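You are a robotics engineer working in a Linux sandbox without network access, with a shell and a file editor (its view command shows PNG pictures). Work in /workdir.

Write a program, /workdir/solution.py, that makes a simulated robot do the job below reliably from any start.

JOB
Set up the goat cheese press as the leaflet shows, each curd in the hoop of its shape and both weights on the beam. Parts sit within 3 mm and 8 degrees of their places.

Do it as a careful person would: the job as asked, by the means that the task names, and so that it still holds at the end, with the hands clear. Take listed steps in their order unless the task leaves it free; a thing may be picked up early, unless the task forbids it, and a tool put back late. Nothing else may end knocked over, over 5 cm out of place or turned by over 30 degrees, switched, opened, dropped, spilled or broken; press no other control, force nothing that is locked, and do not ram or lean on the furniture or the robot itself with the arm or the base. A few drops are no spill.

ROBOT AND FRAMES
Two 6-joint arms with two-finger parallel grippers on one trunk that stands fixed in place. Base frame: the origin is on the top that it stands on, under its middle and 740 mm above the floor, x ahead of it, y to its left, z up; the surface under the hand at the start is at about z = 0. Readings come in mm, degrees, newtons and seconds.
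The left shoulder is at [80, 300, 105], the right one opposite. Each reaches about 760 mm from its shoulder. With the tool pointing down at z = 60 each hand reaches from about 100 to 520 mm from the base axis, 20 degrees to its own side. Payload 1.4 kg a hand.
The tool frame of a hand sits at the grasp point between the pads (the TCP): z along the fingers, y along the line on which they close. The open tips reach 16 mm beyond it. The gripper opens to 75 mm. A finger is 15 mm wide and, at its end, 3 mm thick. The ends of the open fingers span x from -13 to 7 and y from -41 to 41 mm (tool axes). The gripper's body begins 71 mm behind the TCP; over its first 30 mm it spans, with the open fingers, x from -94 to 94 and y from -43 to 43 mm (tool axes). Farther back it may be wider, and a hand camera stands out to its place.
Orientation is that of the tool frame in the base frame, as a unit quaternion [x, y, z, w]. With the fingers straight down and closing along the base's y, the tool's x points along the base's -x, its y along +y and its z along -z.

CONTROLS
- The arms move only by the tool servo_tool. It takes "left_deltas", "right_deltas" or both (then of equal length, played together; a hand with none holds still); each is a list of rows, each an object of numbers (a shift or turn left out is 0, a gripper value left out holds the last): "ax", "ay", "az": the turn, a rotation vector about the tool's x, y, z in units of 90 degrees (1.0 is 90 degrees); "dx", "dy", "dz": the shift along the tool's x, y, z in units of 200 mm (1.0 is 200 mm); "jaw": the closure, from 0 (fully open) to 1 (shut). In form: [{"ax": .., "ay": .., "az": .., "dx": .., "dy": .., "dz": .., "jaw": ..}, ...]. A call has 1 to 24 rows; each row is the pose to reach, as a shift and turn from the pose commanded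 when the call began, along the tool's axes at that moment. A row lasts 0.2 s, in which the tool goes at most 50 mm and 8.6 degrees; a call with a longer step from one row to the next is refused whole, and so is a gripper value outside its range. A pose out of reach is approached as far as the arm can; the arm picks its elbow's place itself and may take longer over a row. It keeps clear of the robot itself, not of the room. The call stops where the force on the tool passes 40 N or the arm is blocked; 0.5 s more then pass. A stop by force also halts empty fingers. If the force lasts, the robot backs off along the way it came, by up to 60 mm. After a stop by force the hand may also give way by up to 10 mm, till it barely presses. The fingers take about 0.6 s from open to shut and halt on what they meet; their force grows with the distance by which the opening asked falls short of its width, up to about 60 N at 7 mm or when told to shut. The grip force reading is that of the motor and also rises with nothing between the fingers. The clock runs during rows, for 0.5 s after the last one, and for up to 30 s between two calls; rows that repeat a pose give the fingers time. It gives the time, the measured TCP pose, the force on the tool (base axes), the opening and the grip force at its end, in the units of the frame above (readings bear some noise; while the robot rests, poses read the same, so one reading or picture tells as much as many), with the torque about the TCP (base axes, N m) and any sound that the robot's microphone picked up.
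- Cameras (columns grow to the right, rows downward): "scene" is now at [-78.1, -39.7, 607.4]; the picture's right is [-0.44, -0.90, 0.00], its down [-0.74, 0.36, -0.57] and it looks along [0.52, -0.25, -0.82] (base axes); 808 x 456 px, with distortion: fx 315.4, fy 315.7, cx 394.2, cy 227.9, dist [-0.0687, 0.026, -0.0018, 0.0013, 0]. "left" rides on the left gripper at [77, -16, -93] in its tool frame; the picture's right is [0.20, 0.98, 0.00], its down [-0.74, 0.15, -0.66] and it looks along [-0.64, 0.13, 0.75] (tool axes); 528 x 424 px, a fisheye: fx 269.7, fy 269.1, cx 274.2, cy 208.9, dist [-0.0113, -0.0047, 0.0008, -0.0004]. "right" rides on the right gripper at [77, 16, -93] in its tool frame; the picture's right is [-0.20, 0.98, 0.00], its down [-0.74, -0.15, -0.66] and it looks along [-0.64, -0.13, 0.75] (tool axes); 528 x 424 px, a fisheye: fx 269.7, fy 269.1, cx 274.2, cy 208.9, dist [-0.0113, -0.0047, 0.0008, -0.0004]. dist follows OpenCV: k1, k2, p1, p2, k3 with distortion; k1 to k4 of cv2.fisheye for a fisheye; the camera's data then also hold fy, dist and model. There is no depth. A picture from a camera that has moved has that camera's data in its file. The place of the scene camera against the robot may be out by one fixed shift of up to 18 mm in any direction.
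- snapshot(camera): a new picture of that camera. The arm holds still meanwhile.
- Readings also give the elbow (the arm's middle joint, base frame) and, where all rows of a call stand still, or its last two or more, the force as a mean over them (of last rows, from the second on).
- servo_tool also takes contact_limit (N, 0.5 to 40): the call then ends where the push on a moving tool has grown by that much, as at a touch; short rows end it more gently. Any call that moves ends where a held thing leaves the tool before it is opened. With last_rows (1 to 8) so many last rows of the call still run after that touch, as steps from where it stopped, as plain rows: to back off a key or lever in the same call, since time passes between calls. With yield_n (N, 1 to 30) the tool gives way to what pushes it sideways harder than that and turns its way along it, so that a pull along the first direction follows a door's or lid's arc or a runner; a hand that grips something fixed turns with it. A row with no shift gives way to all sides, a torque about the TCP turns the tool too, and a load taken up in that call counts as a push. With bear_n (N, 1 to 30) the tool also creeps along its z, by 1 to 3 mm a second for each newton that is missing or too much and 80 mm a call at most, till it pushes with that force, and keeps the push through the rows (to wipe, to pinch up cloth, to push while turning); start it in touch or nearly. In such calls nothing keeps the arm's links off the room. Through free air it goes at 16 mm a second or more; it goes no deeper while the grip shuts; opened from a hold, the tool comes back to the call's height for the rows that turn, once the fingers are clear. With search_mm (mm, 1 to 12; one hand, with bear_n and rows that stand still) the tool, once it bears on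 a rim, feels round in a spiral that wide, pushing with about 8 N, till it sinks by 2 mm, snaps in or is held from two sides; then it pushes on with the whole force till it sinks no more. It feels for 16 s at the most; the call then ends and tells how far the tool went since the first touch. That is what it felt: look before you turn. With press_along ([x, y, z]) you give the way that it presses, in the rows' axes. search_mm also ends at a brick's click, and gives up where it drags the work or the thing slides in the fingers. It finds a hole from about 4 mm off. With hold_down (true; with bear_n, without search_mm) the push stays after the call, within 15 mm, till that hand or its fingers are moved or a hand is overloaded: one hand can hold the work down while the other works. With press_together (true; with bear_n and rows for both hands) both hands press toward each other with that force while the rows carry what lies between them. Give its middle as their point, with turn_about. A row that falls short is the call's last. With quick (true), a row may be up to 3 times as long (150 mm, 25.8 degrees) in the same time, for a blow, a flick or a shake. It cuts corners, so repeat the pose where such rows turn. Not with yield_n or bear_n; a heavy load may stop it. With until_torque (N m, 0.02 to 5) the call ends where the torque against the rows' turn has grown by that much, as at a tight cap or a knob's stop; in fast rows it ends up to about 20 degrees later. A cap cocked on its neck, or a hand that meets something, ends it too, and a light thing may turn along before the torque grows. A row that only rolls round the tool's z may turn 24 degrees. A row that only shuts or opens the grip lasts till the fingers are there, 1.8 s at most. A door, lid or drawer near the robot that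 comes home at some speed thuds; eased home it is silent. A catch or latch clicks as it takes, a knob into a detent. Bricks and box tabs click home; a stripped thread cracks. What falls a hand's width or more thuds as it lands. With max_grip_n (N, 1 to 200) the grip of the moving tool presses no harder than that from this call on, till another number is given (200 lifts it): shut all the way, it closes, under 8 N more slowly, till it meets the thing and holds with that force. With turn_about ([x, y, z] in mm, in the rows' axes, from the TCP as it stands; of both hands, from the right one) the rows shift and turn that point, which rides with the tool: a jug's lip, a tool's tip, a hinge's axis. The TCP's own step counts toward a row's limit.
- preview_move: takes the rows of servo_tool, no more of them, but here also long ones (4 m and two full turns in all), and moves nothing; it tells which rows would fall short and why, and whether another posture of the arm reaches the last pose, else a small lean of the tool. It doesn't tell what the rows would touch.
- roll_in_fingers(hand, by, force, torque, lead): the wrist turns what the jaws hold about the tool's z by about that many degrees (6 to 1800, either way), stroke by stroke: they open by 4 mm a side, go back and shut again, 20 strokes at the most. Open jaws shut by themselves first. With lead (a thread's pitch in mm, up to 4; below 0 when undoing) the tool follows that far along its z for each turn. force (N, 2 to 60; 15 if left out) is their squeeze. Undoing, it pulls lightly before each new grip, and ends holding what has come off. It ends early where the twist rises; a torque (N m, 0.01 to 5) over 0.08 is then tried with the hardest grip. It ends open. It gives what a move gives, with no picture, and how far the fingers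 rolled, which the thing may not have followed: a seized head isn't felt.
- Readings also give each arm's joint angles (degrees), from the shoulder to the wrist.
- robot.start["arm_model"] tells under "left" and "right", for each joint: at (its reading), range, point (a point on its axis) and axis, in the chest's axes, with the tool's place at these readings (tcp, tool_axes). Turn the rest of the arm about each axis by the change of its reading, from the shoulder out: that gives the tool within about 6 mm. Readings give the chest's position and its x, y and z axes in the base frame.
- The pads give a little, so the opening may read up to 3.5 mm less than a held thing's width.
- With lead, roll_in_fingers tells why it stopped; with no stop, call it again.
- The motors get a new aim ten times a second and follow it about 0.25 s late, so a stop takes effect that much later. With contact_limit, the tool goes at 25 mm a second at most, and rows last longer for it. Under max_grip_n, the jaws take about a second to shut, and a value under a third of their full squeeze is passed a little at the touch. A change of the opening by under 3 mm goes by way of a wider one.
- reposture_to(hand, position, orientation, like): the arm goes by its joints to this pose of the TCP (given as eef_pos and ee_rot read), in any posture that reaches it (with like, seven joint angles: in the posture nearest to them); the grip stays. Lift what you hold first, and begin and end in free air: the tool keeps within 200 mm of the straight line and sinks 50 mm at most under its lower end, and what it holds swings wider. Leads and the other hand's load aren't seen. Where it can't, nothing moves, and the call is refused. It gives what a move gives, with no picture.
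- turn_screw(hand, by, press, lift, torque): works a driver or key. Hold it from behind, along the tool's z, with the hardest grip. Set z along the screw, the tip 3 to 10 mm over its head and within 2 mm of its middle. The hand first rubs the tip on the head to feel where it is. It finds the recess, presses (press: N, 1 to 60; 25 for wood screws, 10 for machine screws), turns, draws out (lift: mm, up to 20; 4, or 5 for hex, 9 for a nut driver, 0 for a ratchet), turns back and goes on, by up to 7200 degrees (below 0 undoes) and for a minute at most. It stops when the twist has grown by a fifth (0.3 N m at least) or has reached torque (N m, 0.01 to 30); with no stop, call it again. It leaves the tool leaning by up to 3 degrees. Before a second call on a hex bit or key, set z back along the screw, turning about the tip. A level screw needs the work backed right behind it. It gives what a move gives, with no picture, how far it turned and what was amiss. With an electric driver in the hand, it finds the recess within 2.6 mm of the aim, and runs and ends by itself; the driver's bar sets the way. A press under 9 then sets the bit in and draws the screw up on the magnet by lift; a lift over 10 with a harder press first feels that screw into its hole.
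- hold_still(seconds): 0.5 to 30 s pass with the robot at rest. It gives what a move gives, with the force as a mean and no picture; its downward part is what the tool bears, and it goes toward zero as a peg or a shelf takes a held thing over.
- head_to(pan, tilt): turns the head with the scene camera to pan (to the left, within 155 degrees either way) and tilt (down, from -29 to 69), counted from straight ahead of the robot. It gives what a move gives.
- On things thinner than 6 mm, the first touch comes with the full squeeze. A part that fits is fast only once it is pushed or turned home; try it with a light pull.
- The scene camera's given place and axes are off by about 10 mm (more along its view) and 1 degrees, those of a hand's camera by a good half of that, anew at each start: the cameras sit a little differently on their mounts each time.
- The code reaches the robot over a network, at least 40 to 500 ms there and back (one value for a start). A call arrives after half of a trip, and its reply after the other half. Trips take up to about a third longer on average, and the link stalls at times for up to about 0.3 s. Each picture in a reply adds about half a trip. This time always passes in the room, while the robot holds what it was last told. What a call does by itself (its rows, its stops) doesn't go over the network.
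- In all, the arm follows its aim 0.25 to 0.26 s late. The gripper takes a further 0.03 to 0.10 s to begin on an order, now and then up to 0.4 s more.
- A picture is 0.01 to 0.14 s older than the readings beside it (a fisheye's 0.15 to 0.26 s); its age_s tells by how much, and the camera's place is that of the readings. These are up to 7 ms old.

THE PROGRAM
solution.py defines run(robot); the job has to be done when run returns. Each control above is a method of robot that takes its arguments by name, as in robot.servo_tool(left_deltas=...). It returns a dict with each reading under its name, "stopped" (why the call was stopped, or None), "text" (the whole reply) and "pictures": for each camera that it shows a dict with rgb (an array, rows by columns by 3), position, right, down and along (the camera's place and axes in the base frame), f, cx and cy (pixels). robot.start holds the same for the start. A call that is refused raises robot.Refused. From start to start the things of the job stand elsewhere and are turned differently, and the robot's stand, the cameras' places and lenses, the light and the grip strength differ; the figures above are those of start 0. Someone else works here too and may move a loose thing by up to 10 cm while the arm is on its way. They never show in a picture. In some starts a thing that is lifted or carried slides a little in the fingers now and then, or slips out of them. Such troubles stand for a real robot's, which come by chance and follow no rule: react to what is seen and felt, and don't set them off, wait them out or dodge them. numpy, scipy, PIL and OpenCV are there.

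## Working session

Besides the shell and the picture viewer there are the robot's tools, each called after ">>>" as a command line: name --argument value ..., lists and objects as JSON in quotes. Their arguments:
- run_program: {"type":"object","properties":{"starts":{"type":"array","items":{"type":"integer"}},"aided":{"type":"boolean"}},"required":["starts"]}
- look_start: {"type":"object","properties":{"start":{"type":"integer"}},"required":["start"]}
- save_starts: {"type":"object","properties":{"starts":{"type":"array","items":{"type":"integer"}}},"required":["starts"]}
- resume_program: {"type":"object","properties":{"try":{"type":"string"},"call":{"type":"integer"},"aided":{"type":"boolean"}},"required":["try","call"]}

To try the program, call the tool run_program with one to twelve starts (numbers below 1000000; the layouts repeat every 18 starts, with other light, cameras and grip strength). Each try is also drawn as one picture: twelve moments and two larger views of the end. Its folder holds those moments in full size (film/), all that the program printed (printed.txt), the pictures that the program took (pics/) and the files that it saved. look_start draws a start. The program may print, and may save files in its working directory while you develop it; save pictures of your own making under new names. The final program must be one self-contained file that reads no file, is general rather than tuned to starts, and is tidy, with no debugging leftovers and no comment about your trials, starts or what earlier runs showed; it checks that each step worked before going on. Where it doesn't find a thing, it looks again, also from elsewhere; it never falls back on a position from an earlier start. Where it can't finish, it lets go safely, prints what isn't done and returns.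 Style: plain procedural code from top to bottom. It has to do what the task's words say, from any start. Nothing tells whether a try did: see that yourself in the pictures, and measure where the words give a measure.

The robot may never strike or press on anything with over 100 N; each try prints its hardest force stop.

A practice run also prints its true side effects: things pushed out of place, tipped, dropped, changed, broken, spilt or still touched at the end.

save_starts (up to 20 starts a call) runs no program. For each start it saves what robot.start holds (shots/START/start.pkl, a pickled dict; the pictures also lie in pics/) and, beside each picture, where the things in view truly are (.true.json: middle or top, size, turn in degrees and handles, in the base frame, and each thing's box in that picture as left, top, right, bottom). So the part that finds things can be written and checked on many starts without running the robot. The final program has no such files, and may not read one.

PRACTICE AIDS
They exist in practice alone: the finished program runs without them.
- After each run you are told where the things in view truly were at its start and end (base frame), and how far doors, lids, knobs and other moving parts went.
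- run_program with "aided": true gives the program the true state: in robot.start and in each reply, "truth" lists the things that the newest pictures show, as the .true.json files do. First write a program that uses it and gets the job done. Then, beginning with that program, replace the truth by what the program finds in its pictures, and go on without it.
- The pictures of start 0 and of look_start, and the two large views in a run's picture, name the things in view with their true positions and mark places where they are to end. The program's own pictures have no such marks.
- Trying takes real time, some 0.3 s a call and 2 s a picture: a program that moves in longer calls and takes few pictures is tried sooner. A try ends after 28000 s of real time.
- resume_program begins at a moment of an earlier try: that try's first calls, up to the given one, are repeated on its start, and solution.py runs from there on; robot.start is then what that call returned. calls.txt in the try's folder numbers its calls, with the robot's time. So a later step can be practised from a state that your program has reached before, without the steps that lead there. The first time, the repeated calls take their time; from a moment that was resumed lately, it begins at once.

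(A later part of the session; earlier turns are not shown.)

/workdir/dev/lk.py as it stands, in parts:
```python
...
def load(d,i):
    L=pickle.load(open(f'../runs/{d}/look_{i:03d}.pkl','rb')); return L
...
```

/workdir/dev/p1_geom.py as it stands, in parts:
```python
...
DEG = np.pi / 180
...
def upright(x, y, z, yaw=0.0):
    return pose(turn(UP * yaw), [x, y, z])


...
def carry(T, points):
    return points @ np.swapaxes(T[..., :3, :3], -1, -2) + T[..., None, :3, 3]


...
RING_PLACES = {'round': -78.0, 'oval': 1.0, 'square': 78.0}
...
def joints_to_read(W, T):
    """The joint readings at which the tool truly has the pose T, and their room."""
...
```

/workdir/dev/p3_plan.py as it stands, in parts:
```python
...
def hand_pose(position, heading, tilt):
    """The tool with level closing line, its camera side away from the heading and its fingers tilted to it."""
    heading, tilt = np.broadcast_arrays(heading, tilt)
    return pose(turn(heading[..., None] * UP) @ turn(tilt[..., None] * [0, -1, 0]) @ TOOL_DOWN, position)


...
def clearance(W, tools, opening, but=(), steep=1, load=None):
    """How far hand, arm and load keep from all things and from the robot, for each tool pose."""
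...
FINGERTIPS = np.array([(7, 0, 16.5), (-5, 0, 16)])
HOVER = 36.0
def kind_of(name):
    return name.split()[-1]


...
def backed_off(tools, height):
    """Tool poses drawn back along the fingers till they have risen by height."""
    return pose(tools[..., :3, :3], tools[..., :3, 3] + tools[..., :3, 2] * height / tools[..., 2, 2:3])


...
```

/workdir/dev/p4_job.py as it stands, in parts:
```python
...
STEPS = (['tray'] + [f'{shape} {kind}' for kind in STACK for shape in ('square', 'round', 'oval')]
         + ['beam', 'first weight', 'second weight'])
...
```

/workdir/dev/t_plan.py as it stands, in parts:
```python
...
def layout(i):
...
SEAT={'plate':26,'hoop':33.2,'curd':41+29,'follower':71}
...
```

```bash
cd /workdir; cat dev/p2_see.py
```

```text
from p1_geom import *


# ---------------------------------------------------------------- pictures and edges

def view_of(picture):
    """A picture made ready for matching."""
    view = {key: picture[key] for key in ('f', 'fy', 'cx', 'cy', 'dist')}
    view['image'] = cv2.GaussianBlur(picture['rgb'].astype(np.float32), (0, 0), 0.6)
    view['soft'] = cv2.GaussianBlur(np.log(view['image'] + 8), (0, 0), 1.2)
    axes = np.array([picture['right'], picture['down'], picture['along']]).T
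    view['given'] = pose(turn(turn_of(axes)), picture['position'])
    return view


def project(view, X):
    """The fisheye's pixels of points in the camera's frame."""
    d, r = view['dist'], np.hypot(X[..., 0], X[..., 1]) + 1e-9
    t = np.arctan2(r, X[..., 2])
    scale = t * np.polyval([d[3], d[2], d[1], d[0], 1], t * t) / r
    return np.stack([view['f'] * X[..., 0] * scale + view['cx'], view['fy'] * X[..., 1] * scale + view['cy']], -1)


def in_picture(view, X):
    uv, size = project(view, X), np.array(view['image'].shape[1::-1])
    return (unit(X)[..., 2] > 0.52) & ((uv > 3) & (uv < size - 4)).all(-1)


def sample(image, uv):
    return cv2.remap(image, uv.astype(np.float32), None, cv2.INTER_LINEAR, borderMode=cv2.BORDER_REPLICATE)


def camera_pose(W):
    return tool_pose(W) @ W['mount']


def shade(upward):
    """How bright a face is, by how far it looks up."""
    return 0.62 + np.where(upward > 0, 0.38, 0.3) * upward


def through(planes, points, ways):
    """Where lines enter and leave a convex solid, and by which face they leave it."""
    slope = ways @ planes[:, :3].T
    at = -(points @ planes[:, :3].T + planes[:, 3]) / np.where(np.abs(slope) < 1e-9, 1e-9, slope)
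    exits = np.where(slope > -1e-9, at, 1e6)
    return np.where(slope > -1e-9, -1e6, at).max(1), exits.min(1), exits.argmin(1)


def bodies(W, but=None):
    """Everything that can hide a thing, as (model, pose)."""
    found = [(MODELS[name], part_pose(W, name)) for name in W['poses'] if name not in W['missing'] and name != but]
    return found + [(gripper_model(W['opening']), tool_pose(W))]


def cast(things, points, eye, own=None):
    """Tells which points are hidden from the eye, and the colour of what lies behind each.

    Rims other than those of the points' own model count as a little thicker and higher."""
    ways, lengths = unit(eye - points), np.linalg.norm(eye - points, axis=1)
    nearest, colours = np.full(len(points), -1e4), np.ones((len(points), 3))
    for model, T in things:
        middle = T[:3, 3] + T[:3, 2] * model['height'] / 2
        near = np.flatnonzero(np.linalg.norm(np.cross(middle - points, ways), axis=1)
                              < np.hypot(model['radius'], model['height'] / 2))
        local, way = carry(inverse(T), points[near]), ways[near] @ T[:3, :3]
        for solid in model['solids'] if len(near) else []:
            grown = np.array([0, 0, 0, 1.6 * (solid['hole'] is not None and model is not own)])
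            enter, leave, face = through(solid['planes'] - grown, local, way)
            upward = solid['planes'][face, 2]
            if solid['hole'] is not None:
                hole_enter, hole_leave, _ = through(solid['hole'] + grown, local, way)
                inside = (hole_leave >= leave) & (hole_enter < leave)
                leave, upward = np.where(inside, hole_enter, leave), np.where(inside, -0.5, upward)
            hit = (np.minimum(leave, lengths[near]) > enter) & (leave > nearest[near])
            nearest[near[hit]] = leave[hit]
            colours[near[hit]] = np.outer(shade(upward[hit]), solid['colour'])
    return nearest > 0.3, colours


def model_edges(model, eye):
    """Edge points that face the eye: places, tangents and the colours on both sides (nan: background)."""
    points, tangents, below, above, colour = np.split(model['rings'], 5, axis=1)
    facing = [(unit(eye - points) * normals).sum(1, keepdims=True) for normals in (below, above)]
    sides = [np.where(f > 0, shade(normals[:, 2:]) * colour, np.nan) for f, normals in zip(facing, (below, above))]
    rows = [np.hstack([points, tangents] + sides)[np.maximum(*facing)[:, 0] > 0.06]]
    for places, normals, heights, colour in model['walls']:
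        f = ((eye[:2] - places) * normals).sum(1)
        g = np.roll(f, -1)
        for i in np.flatnonzero((f > 0) != (g > 0)):
            at = places[i] + (places[(i + 1) % len(f)] - places[i]) * f[i] / (f[i] - g[i])
            rest = np.r_[0, 0, 1 if f[i] > 0 else -1, [np.nan] * 3, shade(0) * np.array(colour)]
            rows.append([np.r_[at, z, rest] for z in heights])
    return np.split(np.vstack(rows), 4, axis=1)


def visible_edges(W, view, name, seen_as):
    """The edges of a part that show when it has the pose seen_as in the camera, and their share of all.

    Blue parts are told by their tint alone, which shadows leave as it is."""
    camera, model = camera_pose(W), MODELS[name]
    model = model.get('sunk', model) if name in W['seated'] else model
    points, tangents, first, second = model_edges(model, inverse(seen_as)[:3, 3])
    T, eye = camera @ seen_as, camera[:3, 3]
    own = cast([(model, T)], carry(T, points), eye, model)[0]
    keep = ~own & in_picture(view, carry(seen_as, points))
    hidden, behind = cast(bodies(W, name) + [(model, T)], carry(T, points[keep]), eye, model)
    first, second = (np.where(np.isnan(side[keep]), behind, side[keep]) for side in (first, second))
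    contrast, by_tint = (second - first) / (first + second) * 2, model['shade'] == 'blue'
    contrast -= contrast.mean(1, keepdims=True) * by_tint
    good = ~hidden & (np.linalg.norm(contrast, axis=1) > 0.2)
    return dict(points=points[keep][good], tangents=tangents[keep][good], contrast=contrast[good],
                lenience=0.5, by_tint=by_tint, share=(~hidden).sum() / max((~own).sum(), 1))


def edge_slopes(view, edges, seen_as):
    """Pixels and normals of edge points, and how they move along these with a nudge of their part."""
    X = carry(seen_as, edges['points'])
    uv = project(view, X)
    moves = (project(view, X[:, None] + 0.01 * seen_as[:3, :3].T) - uv[:, None]) / 0.01
    along = unit(np.einsum('nij,ni->nj', moves, edges['tangents']))
    normals = along[:, ::-1] * [1, -1]
    slopes = np.einsum('nij,nj->ni', moves, normals)
    return uv, normals, np.hstack([slopes, np.cross(edges['points'], slopes)])


def response(rise, edges):
    """How well changes of colour answer to those expected. Shadow and gloss may reverse the brightness."""
    expected = unit(edges['contrast'])
    reversal = np.maximum(-rise.mean(-1) * expected.sum(-1), 0)
    return (rise * expected).sum(-1) + (1 + edges['lenience']) * reversal


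def measure_edges(view, edges, uv, normals, reach):
    """How far along its normal each edge lies in the picture, and how strong it is there.

    Blur lets the bright side of an edge grow, which is taken off."""
    s = np.arange(-reach - 0.75, reach + 0.76, 0.25)
    lines, side = uv[:, None] + normals[:, None] * s[:, None], normals[:, None, ::-1] * [1, -1]
    profile = sum(sample(view['image'], lines + side * k) for k in (-1, 0, 1)) / 3
    usual = (profile[:, 6:] + profile[:, :-6]) / 2 if edges['by_tint'] else profile.mean(1, keepdims=True)
    rise = (profile[:, 6:] - profile[:, :-6]) / (usual + 8)
    answer, s = response(rise.swapaxes(0, 1), edges).T, s[4:-4]
    before, here, after = answer[:, :-2], answer[:, 1:-1], answer[:, 2:]
    peaks = np.where((here >= after) & (here > before), here, 0)
    best = np.arange(len(uv)), (peaks * np.exp(-(s / reach) ** 2)).argmax(1)
    a, b, c = before[best], here[best], after[best]
    between = np.clip((a - c) / np.minimum(a - 2 * b + c, -1e-9), -1, 1) / 8
    growth = (2.6 if edges['by_tint'] else 0.27) * rise[:, 1:-1][best].mean(1)
    return s[best[1]] + between + growth, np.maximum(peaks[best], 0)


def coarse_step(view, edges, seen_as, prior):
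    """Searches a grid over the directions in which the pose is too uncertain for edges to be followed."""
    few = {key: edges[key][::len(edges['points']) // 90 + 1] for key in ('points', 'tangents', 'contrast')}
    few['lenience'] = 0
    uv, normals, slopes = edge_slopes(view, few, seen_as)
    root = np.linalg.cholesky(prior)
    pixels, directions = np.linalg.eigh(root.T @ slopes.T @ slopes @ root / len(uv))
    pixels = np.sqrt(np.maximum(pixels, 0))
    if pixels.max() < 0.6:
        return np.zeros(6)
    spacing = 1.2
    while np.prod(2 * (3 * pixels // spacing) + 1) > 12000:
        spacing *= 1.1
    ticks = [np.arange(-(3 * p // spacing), 3 * p // spacing + 1) * spacing / max(p, 1e-6) for p in pixels]
    grid = np.stack(np.meshgrid(*ticks), -1).reshape(-1, 6)
    grid = grid[(grid ** 2).sum(1) < 12]
    steps = grid @ (root @ directions).T
    uv = project(view, carry(seen_as @ nudge(steps), few['points']))
    wide = normals * max(1.3, 0.7 * spacing)
    rise = response(sample(view['soft'], uv + wide) - sample(view['soft'], uv - wide), few)
    return steps[(np.clip(rise, -0.1, 0.3).mean(1) - 0.002 * (grid ** 2).sum(1)).argmax()]


def follow_edges(view, edges, seen_as, prior, step, reaches):
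    """Nudges a pose till its edges lie on those of the picture.

    Gives the nudge, the information in the edges and the share of them that fit."""
    for reach in reaches:
        uv, normals, slopes = edge_slopes(view, edges, seen_as @ nudge(step))
        offsets, strength = measure_edges(view, edges, uv, normals, reach)
        change = np.zeros(6)
        for _ in range(4):
            misfit = offsets - slopes @ change
            weights = np.clip(strength / 0.2, 0, 1) / (1 + (misfit * 3 / reach) ** 2) / 0.7 ** 2
            information = slopes.T @ (slopes * weights[:, None])
            change = np.linalg.solve(np.eye(6) + prior @ information, prior @ slopes.T @ (weights * offsets) - step)
        step = step_of(nudge(step) @ nudge(change))
    expected = np.minimum(np.linalg.norm(edges['contrast'], axis=1), 1)
    fits = (np.abs(misfit) < 1.1) & (strength > 0.03 + 0.08 * expected)
    return step, information, (fits * expected).sum() / expected.sum()


# ---------------------------------------------------------------- the filter

CAL, PLAY = slice(0, CAL_SIZE), slice(CAL_SIZE, CAL_SIZE + 6)
SLOTS = {name: slice(PLAY.stop + 6 * i, PLAY.stop + 6 * i + 6) for i, name in enumerate(NAMES)}
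STATE_SIZE = PLAY.stop + 6 * len(NAMES)
PLAY_SPREAD = spread(0.7, 0.2)
FREE, LEANING = spread([60, 60, 0.2], [0.1, 0.1, 30]), spread([60, 60, 4], [7, 7, 30])
GOOD_FIT, SURE_FIT = 0.68, 0.76


def adjoint(T):
    """Carries a nudge of the frame T into the frame in which T is given."""
    R = T[:3, :3]
    return np.block([[R, np.cross(T[:3, 3], R.T).T], [0 * R, R]])


def loosened(W, slot, deviations):
    """A copy of the state in which one pose has this uncertainty and no tie to the rest."""
    cov = W['cov'].copy()
    cov[slot, :] = cov[:, slot] = 0
    cov[slot, slot] = np.diag(deviations ** 2)
    return {**W, 'cov': cov}


def is_known(W, name):
    return name in W['poses'] and name not in W['missing']


def with_part(W, name, T, deviations):
    return {**loosened(W, SLOTS[name], deviations), 'poses': {**W['poses'], name: T}, 'missing': W['missing'] - {name}}


def shaken(W, slot, deviations):
    """A copy of the state in which one pose may have changed by this much."""
    cov = W['cov'].copy()
    cov[slot, slot] += np.diag(deviations ** 2)
    return {**W, 'cov': cov}


def slid(W, shift, angle):
    """A copy of the state in which the held part may have slid and turned between the pads."""
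    cov, slot = W['cov'].copy(), SLOTS[W['held']]
    about = adjoint(inverse(W['poses'][W['held']]) @ pose(np.eye(3), PINCH))
    fall = np.r_[tool_pose(W)[2, :3] * [shift, 0, shift], 0, 0, 0]
    rest = np.diag(spread([shift / 3, shift / 8, shift / 3], [angle / 2, angle, angle / 3]) ** 2)
    cov[slot, slot] += about @ (np.outer(fall, fall) + rest) @ about.T
    return {**W, 'cov': cov}


def advanced(W, change):
    return {**W, 'cal': W['cal'] + change[CAL], 'play': W['play'] + change[PLAY],
            'poses': {name: T @ nudge(change[SLOTS[name]]) for name, T in W['poses'].items()}}


def pose_in_camera(W, name):
    return inverse(camera_pose(W)) @ part_pose(W, name)


def view_slopes(W, name):
    """How the pose of a part in the camera is nudged by each figure of the state."""
    camera = np.zeros((6, STATE_SIZE))
    if name != W['held']:
        camera[:, CAL] = calibration_slopes(W, W['reading'], W['mount'])
        camera[:, PLAY] = adjoint(inverse(W['mount']))
    slopes = -adjoint(inverse(pose_in_camera(W, name))) @ camera
    slopes[:, SLOTS[name]] = np.eye(6)
    return slopes


def sight_noise(model, seen_as, edges):
    """The error of a pose that blur and the model's own faults leave, however many edges show."""
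    middle = edges['points'].mean(0)
    sight = middle - inverse(seen_as)[:3, 3]
    blur = 0.1 + np.linalg.norm(sight) / 1200
    reach = np.maximum(edges['points'].std(0)[:2] * 1.4, 10)
    noise = np.diag(np.r_[[blur] * 3, blur / reach[::-1], blur / reach.max()] ** 2)
    noise[:3, :3] += np.outer(sight, sight) * (0.6 * blur / reach.max()) ** 2
    about = adjoint(pose(np.eye(3), middle))
    return about @ noise @ about.T


def match_part(W, view, name, window=None):
    """Fits one part to a picture. Gives the new state and how well it fits, or None if too little shows.

    A window (along x, along y, round z) keeps the search near the part's place in the picture."""
    seen_as, model = pose_in_camera(W, name), MODELS[name]
    edges = visible_edges(W, view, name, seen_as)
    if len(edges['points']) < 14:
        return None
    slopes, noise = view_slopes(W, name), sight_noise(model, seen_as, edges)
    prior = near = slopes @ W['cov'] @ slopes.T + noise
    if window is not None:
        sight = edges['points'].mean(0) - inverse(seen_as)[:3, 3]
        across = np.eye(6)[[0, 1, 5]]
        across[:2, 2] = -sight[:2] / sight[2]
        near = np.linalg.inv(np.linalg.inv(prior) + across.T @ np.diag(np.power(window, -2.0)) @ across)
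    step, _, support = follow_edges(view, edges, seen_as, near, coarse_step(view, edges, seen_as, near), (3, 2.5))
    if support < SURE_FIT and window is None:
        other, _, other_support = follow_edges(view, edges, seen_as, near, np.zeros(6), (3, 2.5))
        step = other if other_support > support else step
    edges = visible_edges(W, view, name, seen_as @ nudge(step))
    if len(edges['points']) < 14:
        return None
    step, information, support = follow_edges(view, edges, seen_as, prior, step, (2.5, 2, 2))
    pull, ties = np.linalg.solve(prior, step), W['cov'] @ slopes.T
    goal, new = seen_as @ nudge(step - noise @ pull), advanced(W, ties @ pull)
    for _ in range(2 if np.abs(step[:3]).max() > 2 else 0):
        new = advanced(new, ties @ np.linalg.solve(prior, step_of(inverse(pose_in_camera(new, name)) @ goal)))
    cov = W['cov'] - ties @ np.linalg.solve(np.eye(6) + information @ prior, information) @ ties.T
    new['cov'] = (cov + cov.T) / 2
    return dict(state=new, support=support, surprise=step @ pull, share=edges['share'], count=len(edges['points']),
                seen_as=seen_as @ nudge(step))


def convincing(match):
    return match is not None and match['support'] > GOOD_FIT and match['surprise'] < 22


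def fit_mount(W, view):
    """Finds how the camera sits on the hand from the outline of the open fingers."""
    rows = []
    for side in (1, -1):
        for i, (a, b, count) in enumerate(FINGER_EDGES):
            points = (np.linspace(a, b, count) + [0, W['opening'] / 2, 0]) * [1, side, 1]
            way = unit(np.subtract(b, a)) * [1, side, 1] if count > 1 else np.array([0, -side, 0])
            rows.append(np.c_[points, np.tile(way * side * (1 if i < 2 else -1), (count, 1))])
    points, tangents = np.split(np.vstack(rows), 2, axis=1)
    edges = dict(points=points, tangents=tangents, contrast=np.ones_like(points), lenience=-1, by_tint=False)
    seen_as, across = inverse(W['given mount']), adjoint(W['given mount'])
    prior = across @ np.diag(spread(5, 0.6) ** 2) @ across.T
    step = coarse_step(view, edges, seen_as, prior)
    step, _, support = follow_edges(view, edges, seen_as, prior, step, (6, 4, 3, 2, 2))
    return inverse(seen_as @ nudge(step)), support


# ---------------------------------------------------------------- finding parts

AREA, CELL = np.array([[-20.0, -880.0], [800.0, 300.0]]), 2.5
CELLS = np.stack(np.meshgrid(*[np.arange(a, b, CELL) for a, b in AREA.T]), -1)


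def ground_height(W, places, but=()):
    """The height of the highest known thing over each place of the table."""
    heights = np.zeros(len(places))
    for name in set(W['poses']) - W['missing'] - {W['held'], *but}:
        T = W['poses'][name]
        local = carry(inverse(T), np.c_[places, 0 * heights])
        for solid in MODELS[name]['solids']:
            if name != 'tray' or solid['hole'] is None:
                enter, leave, _ = through(solid['planes'], local, np.tile(T[2, :3], (len(places), 1)))
                heights = np.where(leave > enter, np.maximum(heights, leave), heights)
    return heights


def table_colour(W, view):
    places = CELLS[::10, ::10].reshape(-1, 2)
    points = np.c_[places, 0 * places[:, 0]][(np.abs(places - [320, -280]) < [240, 440]).all(1)]
    camera = camera_pose(W)
    points = points[in_picture(view, carry(inverse(camera), points))]
    points = points[~cast(bodies(W), points, camera[:3, 3])[0]]
    if len(points) < 20:
        return None
    return np.median(sample(view['image'], project(view, carry(inverse(camera), points))[None])[0], axis=0)


def likeness_map(W, view, colour, height):
    """How much each cell of a level plane at this height looks like a top face of this colour."""
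    X = carry(inverse(camera_pose(W)), np.dstack([CELLS, np.full(CELLS.shape[:2], height)]))
    off = np.log((sample(view['image'], project(view, X)) + 2) / (view['table'] * colour + 2))
    bright = off.mean(2)
    tint = ((off - bright[..., None]) ** 2).sum(2)
    return (np.exp(-tint / 0.05 - (bright / 0.42) ** 2) * in_picture(view, X)).astype(np.float32)


def template(model, yaw):
    """A kernel that answers to the part's top face: positive on it, negative round it."""
    shape, offset, _ = model['top_face']
    half = int((np.hypot(*shape[:2]) + 10) / CELL)

    def filled(grown):
        points = outline(shape, offset + grown, (32,) if shape[2] is None else (9, 9, 4))[0]
        if shape[2] == 0:
            points = np.array([(1, 1), (-1, 1), (-1, -1), (1, -1)]) * (np.array(shape[:2]) + grown)
        fine = (points @ turn(UP * yaw)[:2, :2].T / CELL + half + 0.5) * 3 - 0.5
        image = cv2.fillConvexPoly(np.zeros((6 * half + 3,) * 2, np.float32), np.int32(fine * 16), 1, shift=4)
        return cv2.resize(image, (2 * half + 1,) * 2, interpolation=cv2.INTER_AREA)
    if model['shade'] == 'rim':
        on, off = filled(1.5) - filled(-1.5), filled(7) - filled(3) + filled(-3) - filled(-7)
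    else:
        on, off = filled(0) - filled(-14), filled(8) - filled(1)
    return on / on.sum() - off / off.sum()


def candidates(W, view, name, floor):
    """Poses, best first, at which a part may stand on a floor of this height."""
    model = MODELS[name]
    likeness = likeness_map(W, view, model['colour'], floor + model['top_face'][2])
    period = min(model['symmetry'], np.pi)
    yaws = np.linspace(0, period, max(1, int(period * model['radius'] / 9)), endpoint=False) - period
    best, best_yaw = np.zeros_like(likeness), np.zeros_like(likeness)
    for yaw in yaws:
        score = cv2.filter2D(likeness, -1, template(model, yaw), borderType=cv2.BORDER_CONSTANT)
        best_yaw[score > best] = yaw
        best = np.maximum(best, score)
    peaks = (best > 0.13) & (best == cv2.dilate(best, np.ones((13, 13))))
    places, scores, yaws = CELLS[peaks], best[peaks], best_yaw[peaks]
    free = np.abs(ground_height(W, places, [name]) - floor) < 3
    camera = camera_pose(W)
    tops = np.c_[places, np.full(len(places), floor + model['top_face'][2])]
    free &= ~cast(bodies(W), tops, camera[:3, 3])[0] | (model['radius'] > 100)
    poses = [upright(*places[i], floor, yaws[i]) for i in np.argsort(-scores) if free[i]][:3]
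    if name == 'tray':
        return poses + [T @ upright(0, 0, 0, np.pi) for T in poses]
    return [T @ upright(0, -20, 0) for T in poses] if name == 'leaflet' else poses


def standing_where_seen(W, name, seen_as, floor):
    """The upright pose on a floor that lies on the same line of sight as seen_as."""
    camera, half = camera_pose(W), MODELS[name]['top_face'][2]
    T = camera @ seen_as
    sight = T[:3, 3] + T[:3, 2] * half - camera[:3, 3]
    return upright(*(camera[:3, 3] + sight * (floor + half - camera[2, 3]) / sight[2])[:2], floor, yaw_of(T))


def floors_for(W, name):
    """The heights on which a part may stand: at first that of its store, later all round its last place."""
    if name not in W['poses']:
        return [0] if not name.endswith('curd') else [BOARD_TOP, 0] if is_known(W, 'board') else []
    places = CELLS[::3, ::3].reshape(-1, 2)
    places = places[np.linalg.norm(places - W['poses'][name][:2, 3], axis=1) < 110]
    heights, counts = np.unique(ground_height(W, places, [name]).round(), return_counts=True)
    return [0] if name == 'base' else sorted({0, *heights[counts > 12]})


def find_parts(W, view, names):
    """Looks all over the picture for parts whose places aren't known. The best matches are taken first."""
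    view['table'] = table_colour(W, view)
    found = []
    for name in names if view['table'] is not None else []:
        radius = MODELS[name]['radius']
        window = (max(3, radius / 12), 3, np.clip(300 / radius, 1.5, 8) * DEG)
        for floor in floors_for(W, name):
            for T in candidates(W, view, name, floor):
                for doubt in (FREE, LEANING) if name in W['dropped'] else (FREE,):
                    match = match_part(with_part(W, name, T, doubt), view, name, window)
                    if convincing(match) and match['support'] > SURE_FIT and match['share'] > 0.55:
                        found.append((match['support'] - 0.04 * (doubt is LEANING), name, match['seen_as'], floor, doubt))
    for _, name, seen_as, floor, doubt in sorted(found, key=lambda entry: -entry[0]):
        T = standing_where_seen(W, name, seen_as, floor) if doubt is FREE else camera_pose(W) @ seen_as
        if not is_known(W, name) and ground_height(W, T[None, :2, 3])[0] < floor + 3:
            match = match_part(with_part(W, name, T, doubt), view, name, (1, 1, DEG))
            W = match['state'] if convincing(match) else W
    return W


def follow_parts(W, view):
    """Updates the state from all known parts in a picture. Gives it with each part's match."""
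    counts = {name: len(visible_edges(W, view, name, pose_in_camera(W, name))['points'])
              for name in W['poses'] if is_known(W, name)}
    waiting, matches = sorted((name for name in counts if counts[name] > 20), key=counts.get, reverse=True), {}
    for _ in range(2):
        before = len(waiting)
        for name in list(waiting):
            matches[name] = match_part(W, view, name)
            if convincing(matches[name]):
                W = matches[name]['state']
                waiting.remove(name)
        if len(waiting) == before:
            break
    return W, matches
```

```bash
cd /workdir; cat dev/stub.py dev/dbg.py dev/t_plan.py dev/build.py dev/rep.sh; ls runs/015_start32; tail -30 runs/015_start32/calls.txt | cut -c1-200
```

```text
import os; os.environ['OMP_NUM_THREADS']='1'; os.environ['OPENBLAS_NUM_THREADS']='1'
import sys; sys.path.insert(0,'/workdir/dev')
import dbg
def run(robot):
    dbg.G['cheat']=False
    dbg.guarded(dbg.J.run,robot)
"""dev wrapper: logs calls, pickles states and pictures"""
import os,time,pickle,traceback,functools
import p4_job as J
from p4_job import *
from t_see import short,err,TN
LOG=open('dbg.txt','w',buffering=1); G=dict(all={},n=0,pic=0,truth={},t0=time.time(),t=0)
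def say(*a): print(*a,file=LOG)
def f(a,d=1): return '['+' '.join(f'{x:.{d}f}' for x in np.ravel(a))+']'
def dump(W): return {k:v for k,v in W.items() if k!='robot'}
class Proxy:
    def __init__(s,r): s.r=r; s.start=r.start; s.Refused=r.Refused
    def __getattr__(s,k):
        def call(**kw):
            out=getattr(s.r,k)(**kw); G['n']+=1; G['t']=out.get('t',G['t'])
            if out.get('truth'): G['truth']=out['truth']; G['all'].update({t['name']:t for t in out['truth']})
            if k=='snapshot': G['last']=out['pictures'].get('right')
            elif 'right_deltas' in kw:
                rows=kw['right_deltas']; r=rows[-1]; o={a:b for a,b in kw.items() if a!='right_deltas'}
                say(f"  #{G['n']} t{G['t']:.0f} {len(rows)}r {np.linalg.norm([r.get(a,0)*200 for a in('dx','dy','dz')]):.1f}mm",r.get('jaw',''),o or '','->',f(out['right_eef_pos']),'F',f(out['right_force']),'op',out['right_opening'],out['right_gripper_force'],'STOP '+str(out['stopped'])[:150] if out['stopped'] else '',*[l[:260].replace('right hand out of reach, approached as far as the arm can','REACH') for l in out['text'].split('\n') if any(w in l.lower() for w in('sound','short','heard','thud','click'))])
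            return out
        return call
def wrap_(name,after=None):
    fn=getattr(J,name)
    @functools.wraps(fn)
    def g(W,*a,**k):
        if after is None: say(f"{name} {a[0] if a and isinstance(a[0],str) else ''} (call {G['n']}, real {time.time()-G['t0']:.0f}s)")
        if name=='put_in_place': pickle.dump(dump(W),open(f"state_{G['n']}.pkl",'wb'))
        pre=pickle.dumps(dump(W)) if name=='look' else None
        out=fn(W,*a,**k)
        if after: after(W,out,pre,a)
        else: say(f"{name} -> {out}")
        return out
    setattr(J,name,g)
_fp=J.follow_parts
def fp(W,view):
    out=_fp(W,view); G['ms']=out[1]; return out
J.follow_parts=fp
def after_look(W,out,pre,a):
    G['pic']+=1; pickle.dump(dict(pre=pickle.loads(pre),post=dump(W),pic=G['last'],truth=G['truth'],args=a),open(f"look_{G['pic']:03d}.pkl",'wb'))
    s=' '.join(f"{short(n)}{'' if convincing(m) else '+' if n in out else '!'}{m['support']*100:.0f}/{m['surprise']:.0f}" for n,m in G['ms'].items() if m)
    new=[short(n) for n in out if n not in G['ms']]
    say(f" L{G['pic']} {s}",'new '+','.join(new) if new else '','MISSING '+str(W['missing']) if W['missing'] else '','play',f(W['play'][:3]),f"tool {f(tool_pose(W)[:3,3])}")
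    n=G.get('name')
    if n and is_known(W,n) and is_known(W,'base') and (W['held'] or n in W['seated']):
        T=part_pose(W,n); S=J.seat_of(W,n); s=f"    {short(n)} vs seat {f(T[:3,3]-S[:3,3])} {f(J.seat_error(W,n)[2:])}"
        if W['held']: s+=f" inhand {f(W['poses'][n][:3,3])} {f(turn_of(W['poses'][n][:3,:3]@G['R0'].T)/DEG) if 'R0' in G else ''}"; G.setdefault('R0',W['poses'][n][:3,:3])
        e,b=err(W,n,G['truth']) if G['truth'] else None,err(W,'base',G['truth']) if G['truth'] else None
        if e is not None: t=min([t for t in G['truth'] if t['name']==TN[n]],key=lambda t:np.linalg.norm(T[:2,3]-t['centre'][:2])); s+=f" | truth z {t['foot_top_z']} tilt {t['tilt']} err {f(e-(b if b is not None else 0))}"
        say(s)
    if not W['held']: G.pop('R0',None)
wrap_('look',after_look)
for n in ('put_in_place','pick_up','set_in_seat','set_aside','lose','travel','close_on','line_up','inspect'): wrap_(n)
_pp=J.put_in_place
def pp(W,name):
    G['name']=name; out=_pp(W,name); out or print('FAILED TRY',name,f"call {G['n']}"); return out
J.put_in_place=pp
def true_error(W,n):
    tr={}
    for t in G['all'].values(): tr.setdefault(t['name'],[]).append(t)
    T=part_pose(W,n); t=min([t for t in G['truth'] if t['name']==TN[n]] or tr[TN[n]],key=lambda t:np.linalg.norm(T[:2,3]-t['centre'][:2])); b=tr[TN['base']][-1]
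    B=upright(*b['centre'][:2],0,b['yaw']*DEG); k=kind_of(n); c=carry(inverse(B),np.array([t['centre']]))[0]
    u=RING_PLACES[n.split()[0]] if k in J.STACK else np.sign(c[0])*45 if k=='weight' else 0
    z=26+J.STACK[k] if k in J.STACK else {'tray':22,'beam':111,'weight':127}[k]; sy=MODELS[n]['symmetry']
    return np.array([c[0]-u,c[1],t['foot_top_z'][0]-z,t['tilt'],wrap((t['yaw']-b['yaw'])*DEG,sy)/DEG if sy else 0])
_is=J.is_seated
def is_(W,n):
    out=_is(W,n)
    if not G['truth'] or n not in W['seated']: return out
    e=true_error(W,n); ok=np.hypot(*e[:2])<3.6 and abs(e[2])<2.2 and e[3]<3
    say(f"SEATED? {n} est {out} {f(J.seat_error(W,n))} true {ok} {f(e)}")
    return ok if G.get('cheat') else out
J.is_seated=is_
def guarded(fn,robot):
    try: fn(Proxy(robot))
    except Exception: say(traceback.format_exc()); print(traceback.format_exc()[-700:])
    print('real',round(time.time()-G['t0']),'sim',G['t'],'calls',G['n'],'looks',G['pic'])
import os
from t_see import *
from p3_plan import *
def layout(i):
    s=pickle.load(open(f'../shots/{i}/start.pkl','rb')); W=fresh(s); th={}
    for f in glob.glob(f'../shots/{i}/pics/*.true.json'):
        for t in json.load(open(f))['things']: th[t['name'],tuple(t['centre'])]=t
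    for n in NAMES:
        ts=[t for t in th.values() if t['name']==TN[n]]
        if 'weight' in n: ts=[t for t in ts if (t['centre'][1]>-200)==(n[0]=='f')]
        if ts and n!='leaflet': t=ts[0]; W['poses'][n]=upright(*t['centre'][:2],t['foot_top_z'][0],t['yaw']*DEG)
    for n,p in (('first weight',(500,90)),('second weight',(W['poses']['beam'][0,3]+92,-450))): W['poses'].setdefault(n,upright(*p,0))
    W['poses']['leaflet']=upright(570,-128,0,-82*DEG)
    return W
SEAT={'plate':26,'hoop':33.2,'curd':41+29,'follower':71}
if __name__=='__main__':
  for i in eval(sys.argv[1]):
    W=layout(i); W['poses']['base'][:2,3]+=eval(os.environ.get('DB','(0,0)')); B=W['poses']['base']; out=f'{i}: '
    order=['tray']+[f'{s} {k}' for k in SEAT for s in ('square','round','oval')]+['beam','first weight','second weight']
    for n in order:
        k=kind_of(n)
        G=B@(upright(0,0,22) if k=='tray' else upright(0,0,111) if k=='beam' else upright(-45 if n[0]=='f' else 45,0,127) if k=='weight' else upright(RING_PLACES[n.split()[0]],0,SEAT[k]))
        if n in W['poses']:
            clear=GRIPS[k][4]; goals=turned_alike(n,G)[:1 if k=='tray' else 99]; t0=time.time(); g=choose_grasp(W,n,goals,clear)
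            if g is None: out+=f'{short(n)}:NONE(r{polar(W,W["poses"][n])[0]:.0f}) '
            else:
                P=W['poses'][n]@g[0]; e=ease_of_setting(W,n,goals@g[0],clear,g[1]); Q=(goals@g[0])[e.argmax()]
                c=clearance(W,np.array([P]),g[1]+2*GRIPS[k][2],[n],4)[0],clearance(W,np.array([Q]),g[1]+2*GRIPS[k][3],[n],4)[0]
                out+=f"{short(n)}:t{-polar(W,P)[4]/DEG:.0f},c{min(c):.0f}"
                if len(sys.argv)>2:
                    V={**W,'held':n,'poses':{**W['poses'],n:inverse(g[0])},'reading':forward(W['arm'],joints_to_read(W,backed_off(P,14))[0])[0]}
                    t0=time.time(); tools=plan_way(V,leaned_to_reach(V,lifted(Q,clear+10)[None],1.0*DEG)[0][0],g[1])
                    out+=',NOWAY' if tools is None else f",g{clearance(V,tools,g[1],load=load_points(V))[2:-2].min():.0f}"
                    E={**W,'reading':forward(W['arm'],joints_to_read(W,leaned_to_reach(W,hand_pose(B[:3,3]+[0,0,200],0.,0.)[None])[0][0])[0])[0]}
                    out+=',NOGO' if plan_way(E,backed_off(P,HOVER),g[1]+14) is None else ''
                out+=' '
        W['poses'][n]=raised(G,-29 if k=='curd' else 0)
    print(out,flush=True)
"""concatenates the four parts into /workdir/solution.py"""
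import re
parts=[open(f'/workdir/dev/{n}.py').read() for n in ('p1_geom','p2_see','p3_plan','p4_job')]
out=parts[0].rstrip()+'\n'+''.join('\n\n'+re.sub(r'^from p\d_\w+ import \*\n+','',p).rstrip()+'\n' for p in parts[1:])
open('/workdir/solution.py','w').write(out); print(len(out.split('\n')),'lines; longest',max(map(len,out.split('\n'))))
#!/bin/bash
# rep.sh batch : troubles of each run
for d in /workdir/runs/$1_start*; do echo "== $(basename $d)"; grep -hE "^set_aside [a-z]|^lose  |^(close_on|line_up|inspect) -> False|STOP|REACH|^travel -> [^N]|thud|Traceback|est False|put_in_place -> False" $d/dbg.txt | sed -e 's/(right hand)//; s/; the commanded.*//; s/F \[[^]]*\]//' | cut -c1-150 | head -${2:-12}; done
calls.txt
film
film.png
pics
printed.txt
solution.py
385 697.3 s servo_tool
386 697.6 s snapshot
387 698.9 s servo_tool
388 700.2 s servo_tool
389 701.5 s servo_tool
390 701.7 s snapshot
391 711.5 s servo_tool
392 715.2 s servo_tool
393 715.4 s snapshot
394 717.0 s servo_tool
395 718.1 s servo_tool
396 718.3 s snapshot
397 721.7 s servo_tool
398 721.9 s snapshot
399 723.4 s servo_tool
400 725.3 s servo_tool
401 726.2 s servo_tool
402 727.1 s servo_tool
403 727.3 s snapshot
404 729.1 s snapshot
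405 732.9 s servo_tool
406 736.3 s servo_tool
407 736.4 s snapshot
408 737.8 s snapshot
409 739.1 s snapshot
410 740.5 s snapshot
411 742.2 s snapshot
412 743.9 s snapshot
413 745.6 s snapshot
414 748.4 s servo_tool
```

```bash
cd /workdir/dev; ls ../shots; cat t_see.py | head -50; python3 - <<'E'
import json,glob
for i in range(18):
    th={}
    for f in glob.glob(f'../shots/{i}/pics/*.true.json'):
        for t in json.load(open(f))['things']: th[t['name'],tuple(t['centre'])]=t
    print(i,[(t['name'][:6],[round(x) for x in t['centre'][:2]],round(t['yaw'])) for t in th.values() if any(k in t['name'] for k in('weight','leaf','base'))])
E
```

```text
0
1
10
11
12
13
14
15
16
17
2
3
4
5
6
7
8
9
import sys,json,pickle,time,glob
from p2_see import *
from show import sheet
TN={'base':'cheese press base','tray':'whey tray','beam':'press beam','board':'curd board','leaflet':'cheese press leaflet','first weight':'iron weight','second weight':'iron weight'}
for s_ in SHAPES: TN.update({s_+' plate':s_+' drain plate',s_+' hoop':s_+' cheese hoop',s_+' curd':s_+' curd',s_+' follower':s_+' follower'})
def read_pose(r): return pose(Rotation.from_quat(r['right_ee_rot']).as_matrix(),r['right_eef_pos'])
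def overlay(W,view,pic,scale=1.5,names=None):
    im=pic['rgb']/np.percentile(pic['rgb'],99.7); im=(np.clip(im,0,1)**.7*255).astype('uint8'); im=cv2.resize(im,None,fx=scale,fy=scale,interpolation=cv2.INTER_CUBIC)
    for n in names or W['poses']:
        sa=pose_in_camera(W,n); e=visible_edges(W,view,n,sa)
        if len(e['points'])==0: continue
        uv,nr,_=edge_slopes(view,e,sa); o,st=measure_edges(view,e,uv,nr,2); ex=np.minimum(np.linalg.norm(e['contrast'],axis=1),1)
        for u,ok in zip(uv,(abs(o)<1.1)&(st>.03+.08*ex)): cv2.circle(im,tuple(np.round(((u+.5)*scale-.5)*16).astype(int)),16,(0,255,0) if ok else (255,0,0),-1,cv2.LINE_AA,4)
    return im
def err(W,n,truth):
    ts=[t for t in truth if t['name']==TN[n]]
    if not ts: return None
    T=part_pose(W,n); c=T[:3,3]+T[:3,2]*MODELS[n]['height']/2; t=min(ts,key=lambda t:np.hypot(*(c[:2]-t['centre'][:2]))); sy=MODELS[n]['symmetry']
    return np.r_[c-t['centre'],wrap(yaw_of(T)-t['yaw']*DEG,sy)/DEG if sy else 0]
def fresh(s):
    W=dict(arm=read_arm(s),cal=CAL_MEAN.copy(),load=0.,play=np.zeros(6),reading=read_pose(s),opening=s['right_opening'],poses={},held=None,missing=set(),dropped=set(),failed=[],seated=set())
    W['given mount']=W['mount']=inverse(W['reading'])@view_of(s['pictures']['right'])['given']
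    d=np.zeros(STATE_SIZE); d[CAL]=CAL_SPREAD; d[PLAY]=PLAY_SPREAD; W['cov']=np.diag(d**2); return W

def short(n): return ''.join(w[0] for w in n.split()) if ' ' in n else n[:3]
if __name__=='__main__':
  for i in eval(sys.argv[1]):
    s=pickle.load(open(f'../shots/{i}/start.pkl','rb')); L=pickle.load(open(f'../runs/00{4 if i==0 else 5}_start{i}/log.pkl','rb'))
    truth=list({(t['name'],tuple(t['centre'])):t for e in L for t in e['truth']}.values())
    W=fresh(s); W['mount'],sup=fit_mount(W,view_of(s['pictures']['right'])); ims=[]
    for e in eval('L'+sys.argv[2]):
        if e['label'] in('jaw','grip'): continue
        t0=time.time(); pic=e['pics']['right']; view=view_of(pic)
        W=loosened({**W,'reading':view['given']@inverse(W['given mount']),'opening':e['read']['right_opening'],'play':np.zeros(6)},PLAY,PLAY_SPREAD)
        W,ms=follow_parts(W,view); out=' '.join(f"{short(n)}{'' if convincing(m) else '!'}{m['support']*100:.0f}/{m['surprise']:.0f}" for n,m in ms.items() if m); t1=time.time()
        for _ in range(2):
            old=set(W['poses']); W=find_parts(W,view,[n for n in NAMES if not is_known(W,n)])
            if set(W['poses'])==old: break
            out+=' +'+','.join(short(n) for n in W['poses'] if n not in old)
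        print(out,f'[{t1-t0:.1f} {time.time()-t1:.1f}s]',np.linalg.norm(W['play'][:3]).round(1),(np.linalg.norm(W['play'][3:])/DEG).round(2)); ims.append(overlay(W,view,pic)[:470])
    es={n:err(W,n,truth) for n in W['poses'] if n not in('leaflet','board')}; es={n:e for n,e in es.items() if e is not None}
    A=np.array([[[1,0,-W['poses'][n][1,3]],[0,1,W['poses'][n][0,3]]] for n in es]).reshape(-1,3); b=np.array([e[:2] for e in es.values()]).ravel(); x=np.linalg.lstsq(A,b,rcond=None)[0]
    print('gauge',x.round(3),{short(n):r.round(1).tolist() for n,r in zip(es,(b-A@x).reshape(-1,2))},[n for n in NAMES if n not in W['poses']])
    sheet(ims[:4],2,'a')
0 [('cheese', [310, -290], -96), ('iron w', [459, 63], -102)]
1 [('cheese', [279, -271], -85), ('iron w', [444, 95], -56)]
2 [('cheese', [317, -296], -90), ('iron w', [467, 111], -104), ('iron w', [560, -409], -114)]
3 [('cheese', [308, -272], -92), ('iron w', [441, 96], -72)]
4 [('cheese', [280, -291], -84), ('iron w', [458, 93], -77)]
5 [('cheese', [235, -276], -77), ('iron w', [423, 82], -120)]
6 [('cheese', [266, -283], -86), ('iron w', [434, 95], -99)]
7 [('cheese', [279, -285], -101), ('iron w', [468, 59], -76), ('iron w', [532, -455], -122)]
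8 [('cheese', [269, -282], -100), ('iron w', [521, 72], -86)]
9 [('cheese', [301, -296], -92), ('iron w', [472, 90], -65)]
10 [('cheese', [255, -268], -92), ('iron w', [518, 87], -119)]
11 [('cheese', [282, -281], -94), ('iron w', [442, 121], -80)]
12 [('cheese', [259, -285], -94), ('iron w', [461, 77], -61)]
13 [('cheese', [275, -288], -83), ('iron w', [478, 67], -67)]
14 [('cheese', [289, -292], -88), ('iron w', [528, 75], -80)]
15 [('cheese', [271, -282], -76), ('iron w', [436, 51], -86)]
16 [('cheese', [312, -269], -92), ('iron w', [450, 109], -56)]
17 [('cheese', [282, -291], -82), ('iron w', [477, 63], -87)]
```

View /workdir/runs/015_start32/film.png

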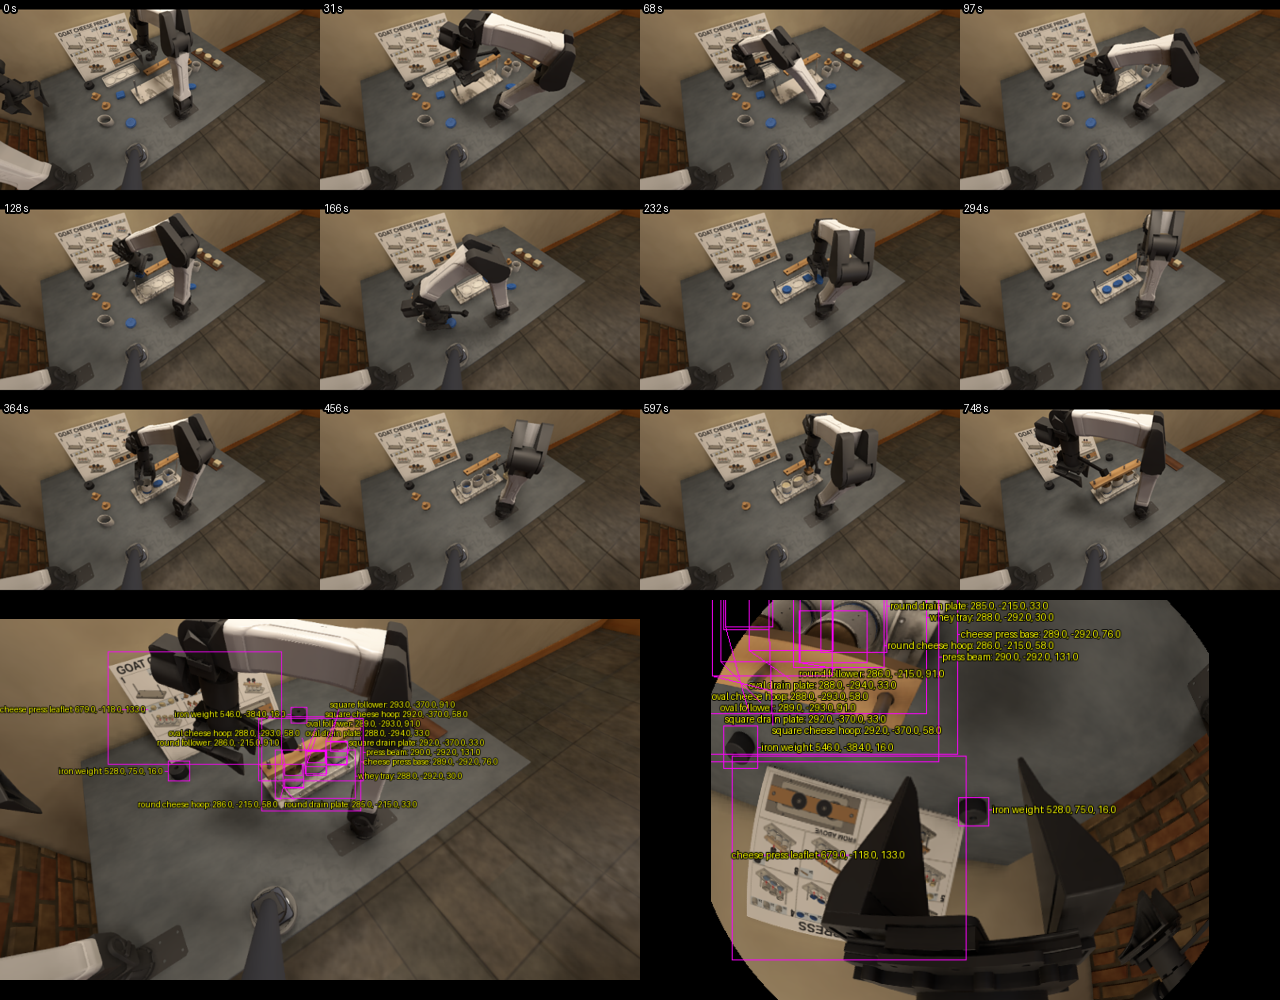

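```bash
cd /workdir/dev; cat > t_far.py <<'E'
from t_plan import *
import p4_job as J
W=layout(14); B=W['poses']['base']
for n in J.STEPS[:-2]:
    k=kind_of(n); G=B@(upright(0,0,22) if k=='tray' else upright(0,0,111) if k=='beam' else upright(RING_PLACES[n.split()[0]],0,SEAT[k]-29*(k=='curd')))
    W['poses'][n]=G
print(W['arm'], W['arm']['ranges']/DEG)
n='first weight'; P=W['poses'][n]; 
for r in (560,580,600,620,640,660,680):
    b=np.arctan2(375,468); P=upright(*(W['arm']['foot'][:2]+r*np.array([np.cos(b),np.sin(b)])),0)
    out=f'r{r}: '
    for tilt in range(25,76,5):
        T=hand_pose(np.zeros(3),b,tilt*DEG); T[:3,3]=-T[:3,:3]@[0.5+tilt/30,0,12]; T[2,3]+=6-carry(T,FINGERTIPS)[:,2].min()
        T=P@T; st=np.array([T,backed_off(T,18),backed_off(T,HOVER)])
        out+=f"t{tilt}:{joints_to_read(W,st)[1].min()/DEG:.0f}/{clearance({**W,'poses':{**W['poses'],n:P}},st,71,[n],4).min():.0f} "
    print(out)
E
OMP_NUM_THREADS=1 python3 t_far.py
```

```text
{'foot': array([  60. , -299.9,    0. ]), 'shoulder': (np.float64(20.000243418418293), np.float64(104.9)), 'upper': np.float64(264.0566984569791), 'fore': np.float64(252.20906010688833), 'crook': np.float64(-0.2402294607014448), 'tool': array([ 44.0083 ,   0.     , 166.35308]), 'link': np.float64(73.97920505508492), 'ranges': array([[-2.58308729,  3.01941961],
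       [-1.53588974,  2.05948852],
       [ 0.03490659,  2.70526034],
       [-1.53588974,  1.53588974],
       [ 0.03490659,  3.10668607],
       [-2.05948852,  2.05948852]])} [[-148.  173.]
 [ -88.  118.]
 [   2.  155.]
 [ -88.   88.]
 [   2.  178.]
 [-118.  118.]]
r560: t25:8/17 t30:15/25 t35:21/25 t40:26/25 t45:30/15 t50:34/3 t55:37/-9 t60:35/-21 t65:26/-33 t70:17/-44 t75:4/-56 
r580: t25:-7/-37 t30:9/10 t35:16/10 t40:22/10 t45:26/10 t50:30/3 t55:34/-9 t60:37/-21 t65:31/-33 t70:21/-44 t75:9/-56 
r600: t25:-7/-39 t30:-4/-28 t35:10/-5 t40:17/-5 t45:22/-4 t50:27/-4 t55:30/-9 t60:34/-21 t65:36/-33 t70:26/-44 t75:14/-56 
r620: t25:-7/-41 t30:-7/-41 t35:-0/-20 t40:11/-20 t45:17/-19 t50:22/-19 t55:27/-19 t60:30/-21 t65:33/-33 t70:31/-44 t75:18/-56 
r640: t25:-7/-42 t30:-7/-42 t35:-7/-43 t40:2/-22 t45:12/-22 t50:18/-22 t55:22/-22 t60:26/-22 t65:29/-33 t70:32/-44 t75:23/-56 
r660: t25:-7/-43 t30:-7/-43 t35:-7/-44 t40:-7/-45 t45:3/-24 t50:12/-24 t55:18/-24 t60:22/-24 t65:25/-33 t70:28/-44 t75:29/-56 
r680: t25:-7/-44 t30:-7/-45 t35:-7/-45 t40:-7/-46 t45:-7/-48 t50:3/-25 t55:12/-26 t60:17/-27 t65:21/-33 t70:24/-44 t75:27/-56 
```

```bash
cd /workdir/dev; cat > moved.py <<'E'
import sys,glob,pickle,numpy as np
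for d in sorted(sum([glob.glob(f'../runs/{b}_start*') for b in sys.argv[1:]],[])):
    last={}; ev=[]
    for f in sorted(glob.glob(d+'/look_*.pkl')):
        L=pickle.load(open(f,'rb'))
        for t in L['truth'] or []:
            k=t['name']
            if 'weight' in k: k+=str(t['centre'][1]>-150) if t['centre'][2]<20 else 'up'
            c=np.array(t['centre'])
            if k in last and np.linalg.norm((c-last[k])[:2])>12 and abs(c[2]-last[k][2])<2 and (t['foot_top_z'][0]<10 ): ev.append((f[-7:-4],k,last[k][:2].round().tolist(),c[:2].round().tolist(),L['pre']['held']))
            last[k]=c
    print(d,ev)
E
OMP_NUM_THREADS=1 python3 moved.py 008 011 012 013
```

```text
../runs/008_start0 []
../runs/008_start2 [('025', 'round drain plate', [159.0, -110.0], [168.0, -100.0], None), ('030', 'round drain plate', [168.0, -100.0], [183.0, -88.0], None)]
../runs/008_start3 [('010', 'square drain plate', [347.0, -53.0], [317.0, -70.0], 'tray')]
../runs/008_start4 [('042', 'square cheese hoop', [340.0, -516.0], [248.0, -537.0], None)]
../runs/011_start0 []
../runs/011_start3 []
../runs/011_start5 []
../runs/011_start6 []
../runs/011_start7 [('008', 'whey tray', [458.0, -166.0], [470.0, -115.0], None)]
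../runs/011_start8 []
../runs/012_start0 []
../runs/012_start3 [('131', 'iron weightTrue', [441.0, 96.0], [435.0, 65.0], None)]
../runs/012_start5 []
../runs/012_start6 []
../runs/012_start7 []
../runs/012_start8 []
../runs/013_start19 [('014', 'square drain plate', [340.0, -38.0], [402.0, -112.0], None)]
../runs/013_start27 []
../runs/013_start28 [('136', 'iron weightTrue', [518.0, 87.0], [502.0, 72.0], 'first weight')]
../runs/013_start29 []
../runs/013_start30 []
../runs/013_start31 []
```

```bash
cd /workdir/dev; nproc; free -g | head -2; ls ../runs/015_start32/pics | head -12; ls ../runs/015_start32/pics | wc -l; ls ../runs/015_start32/pics | tail -8; cat ../runs/015_start32/pics/$(ls ../runs/015_start32/pics | grep json | tail -1); head -30 ../runs/015_start32/calls.txt
```

```text
2
               total        used        free      shared  buff/cache   available
Mem:               3           0           1           0           2           3
000_left.json
000_left.png
000_right.json
000_right.png
000_scene.json
000_scene.png
003_right.json
003_right.png
006_right.json
006_right.png
009_right.json
009_right.png
244
456_right.json
456_right.png
457_right.json
457_right.png
458_right.json
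458_right.png
459_right.json
459_right.png
{"position": [268.2, -99.8, 274.3], "right": [-0.0523, 0.9875, 0.1484], "down": [0.5827, -0.0905, 0.8077], "along": [0.811, 0.1286, -0.5706], "f": 269.7, "cx": 274.2, "cy": 208.9, "fy": 269.1, "dist": [-0.0113, -0.0047, 0.0008, -0.0004], "model": "fisheye", "age_s": 0.181}1 1.9 s servo_tool
2 4.0 s servo_tool
3 4.2 s snapshot
4 5.8 s servo_tool
5 6.0 s snapshot
6 18.0 s servo_tool
7 18.1 s snapshot
8 24.7 s servo_tool
9 24.9 s snapshot
10 31.0 s servo_tool
11 31.2 s snapshot
12 37.1 s servo_tool
13 41.8 s servo_tool
14 41.9 s snapshot
15 47.2 s servo_tool
16 47.4 s snapshot
17 50.0 s servo_tool
18 54.3 s servo_tool
19 58.6 s servo_tool
20 58.8 s snapshot
21 61.4 s servo_tool
22 61.6 s snapshot
23 63.0 s servo_tool
24 64.1 s servo_tool
25 65.2 s servo_tool
26 66.3 s servo_tool
27 67.6 s servo_tool
28 68.9 s servo_tool
29 69.0 s snapshot
30 79.0 s servo_tool
```

>>> save_starts --starts '[32]'

```text
shots/32: start.pkl, pics/000_scene.true.json, pics/000_right.true.json, pics/000_left.true.json
```

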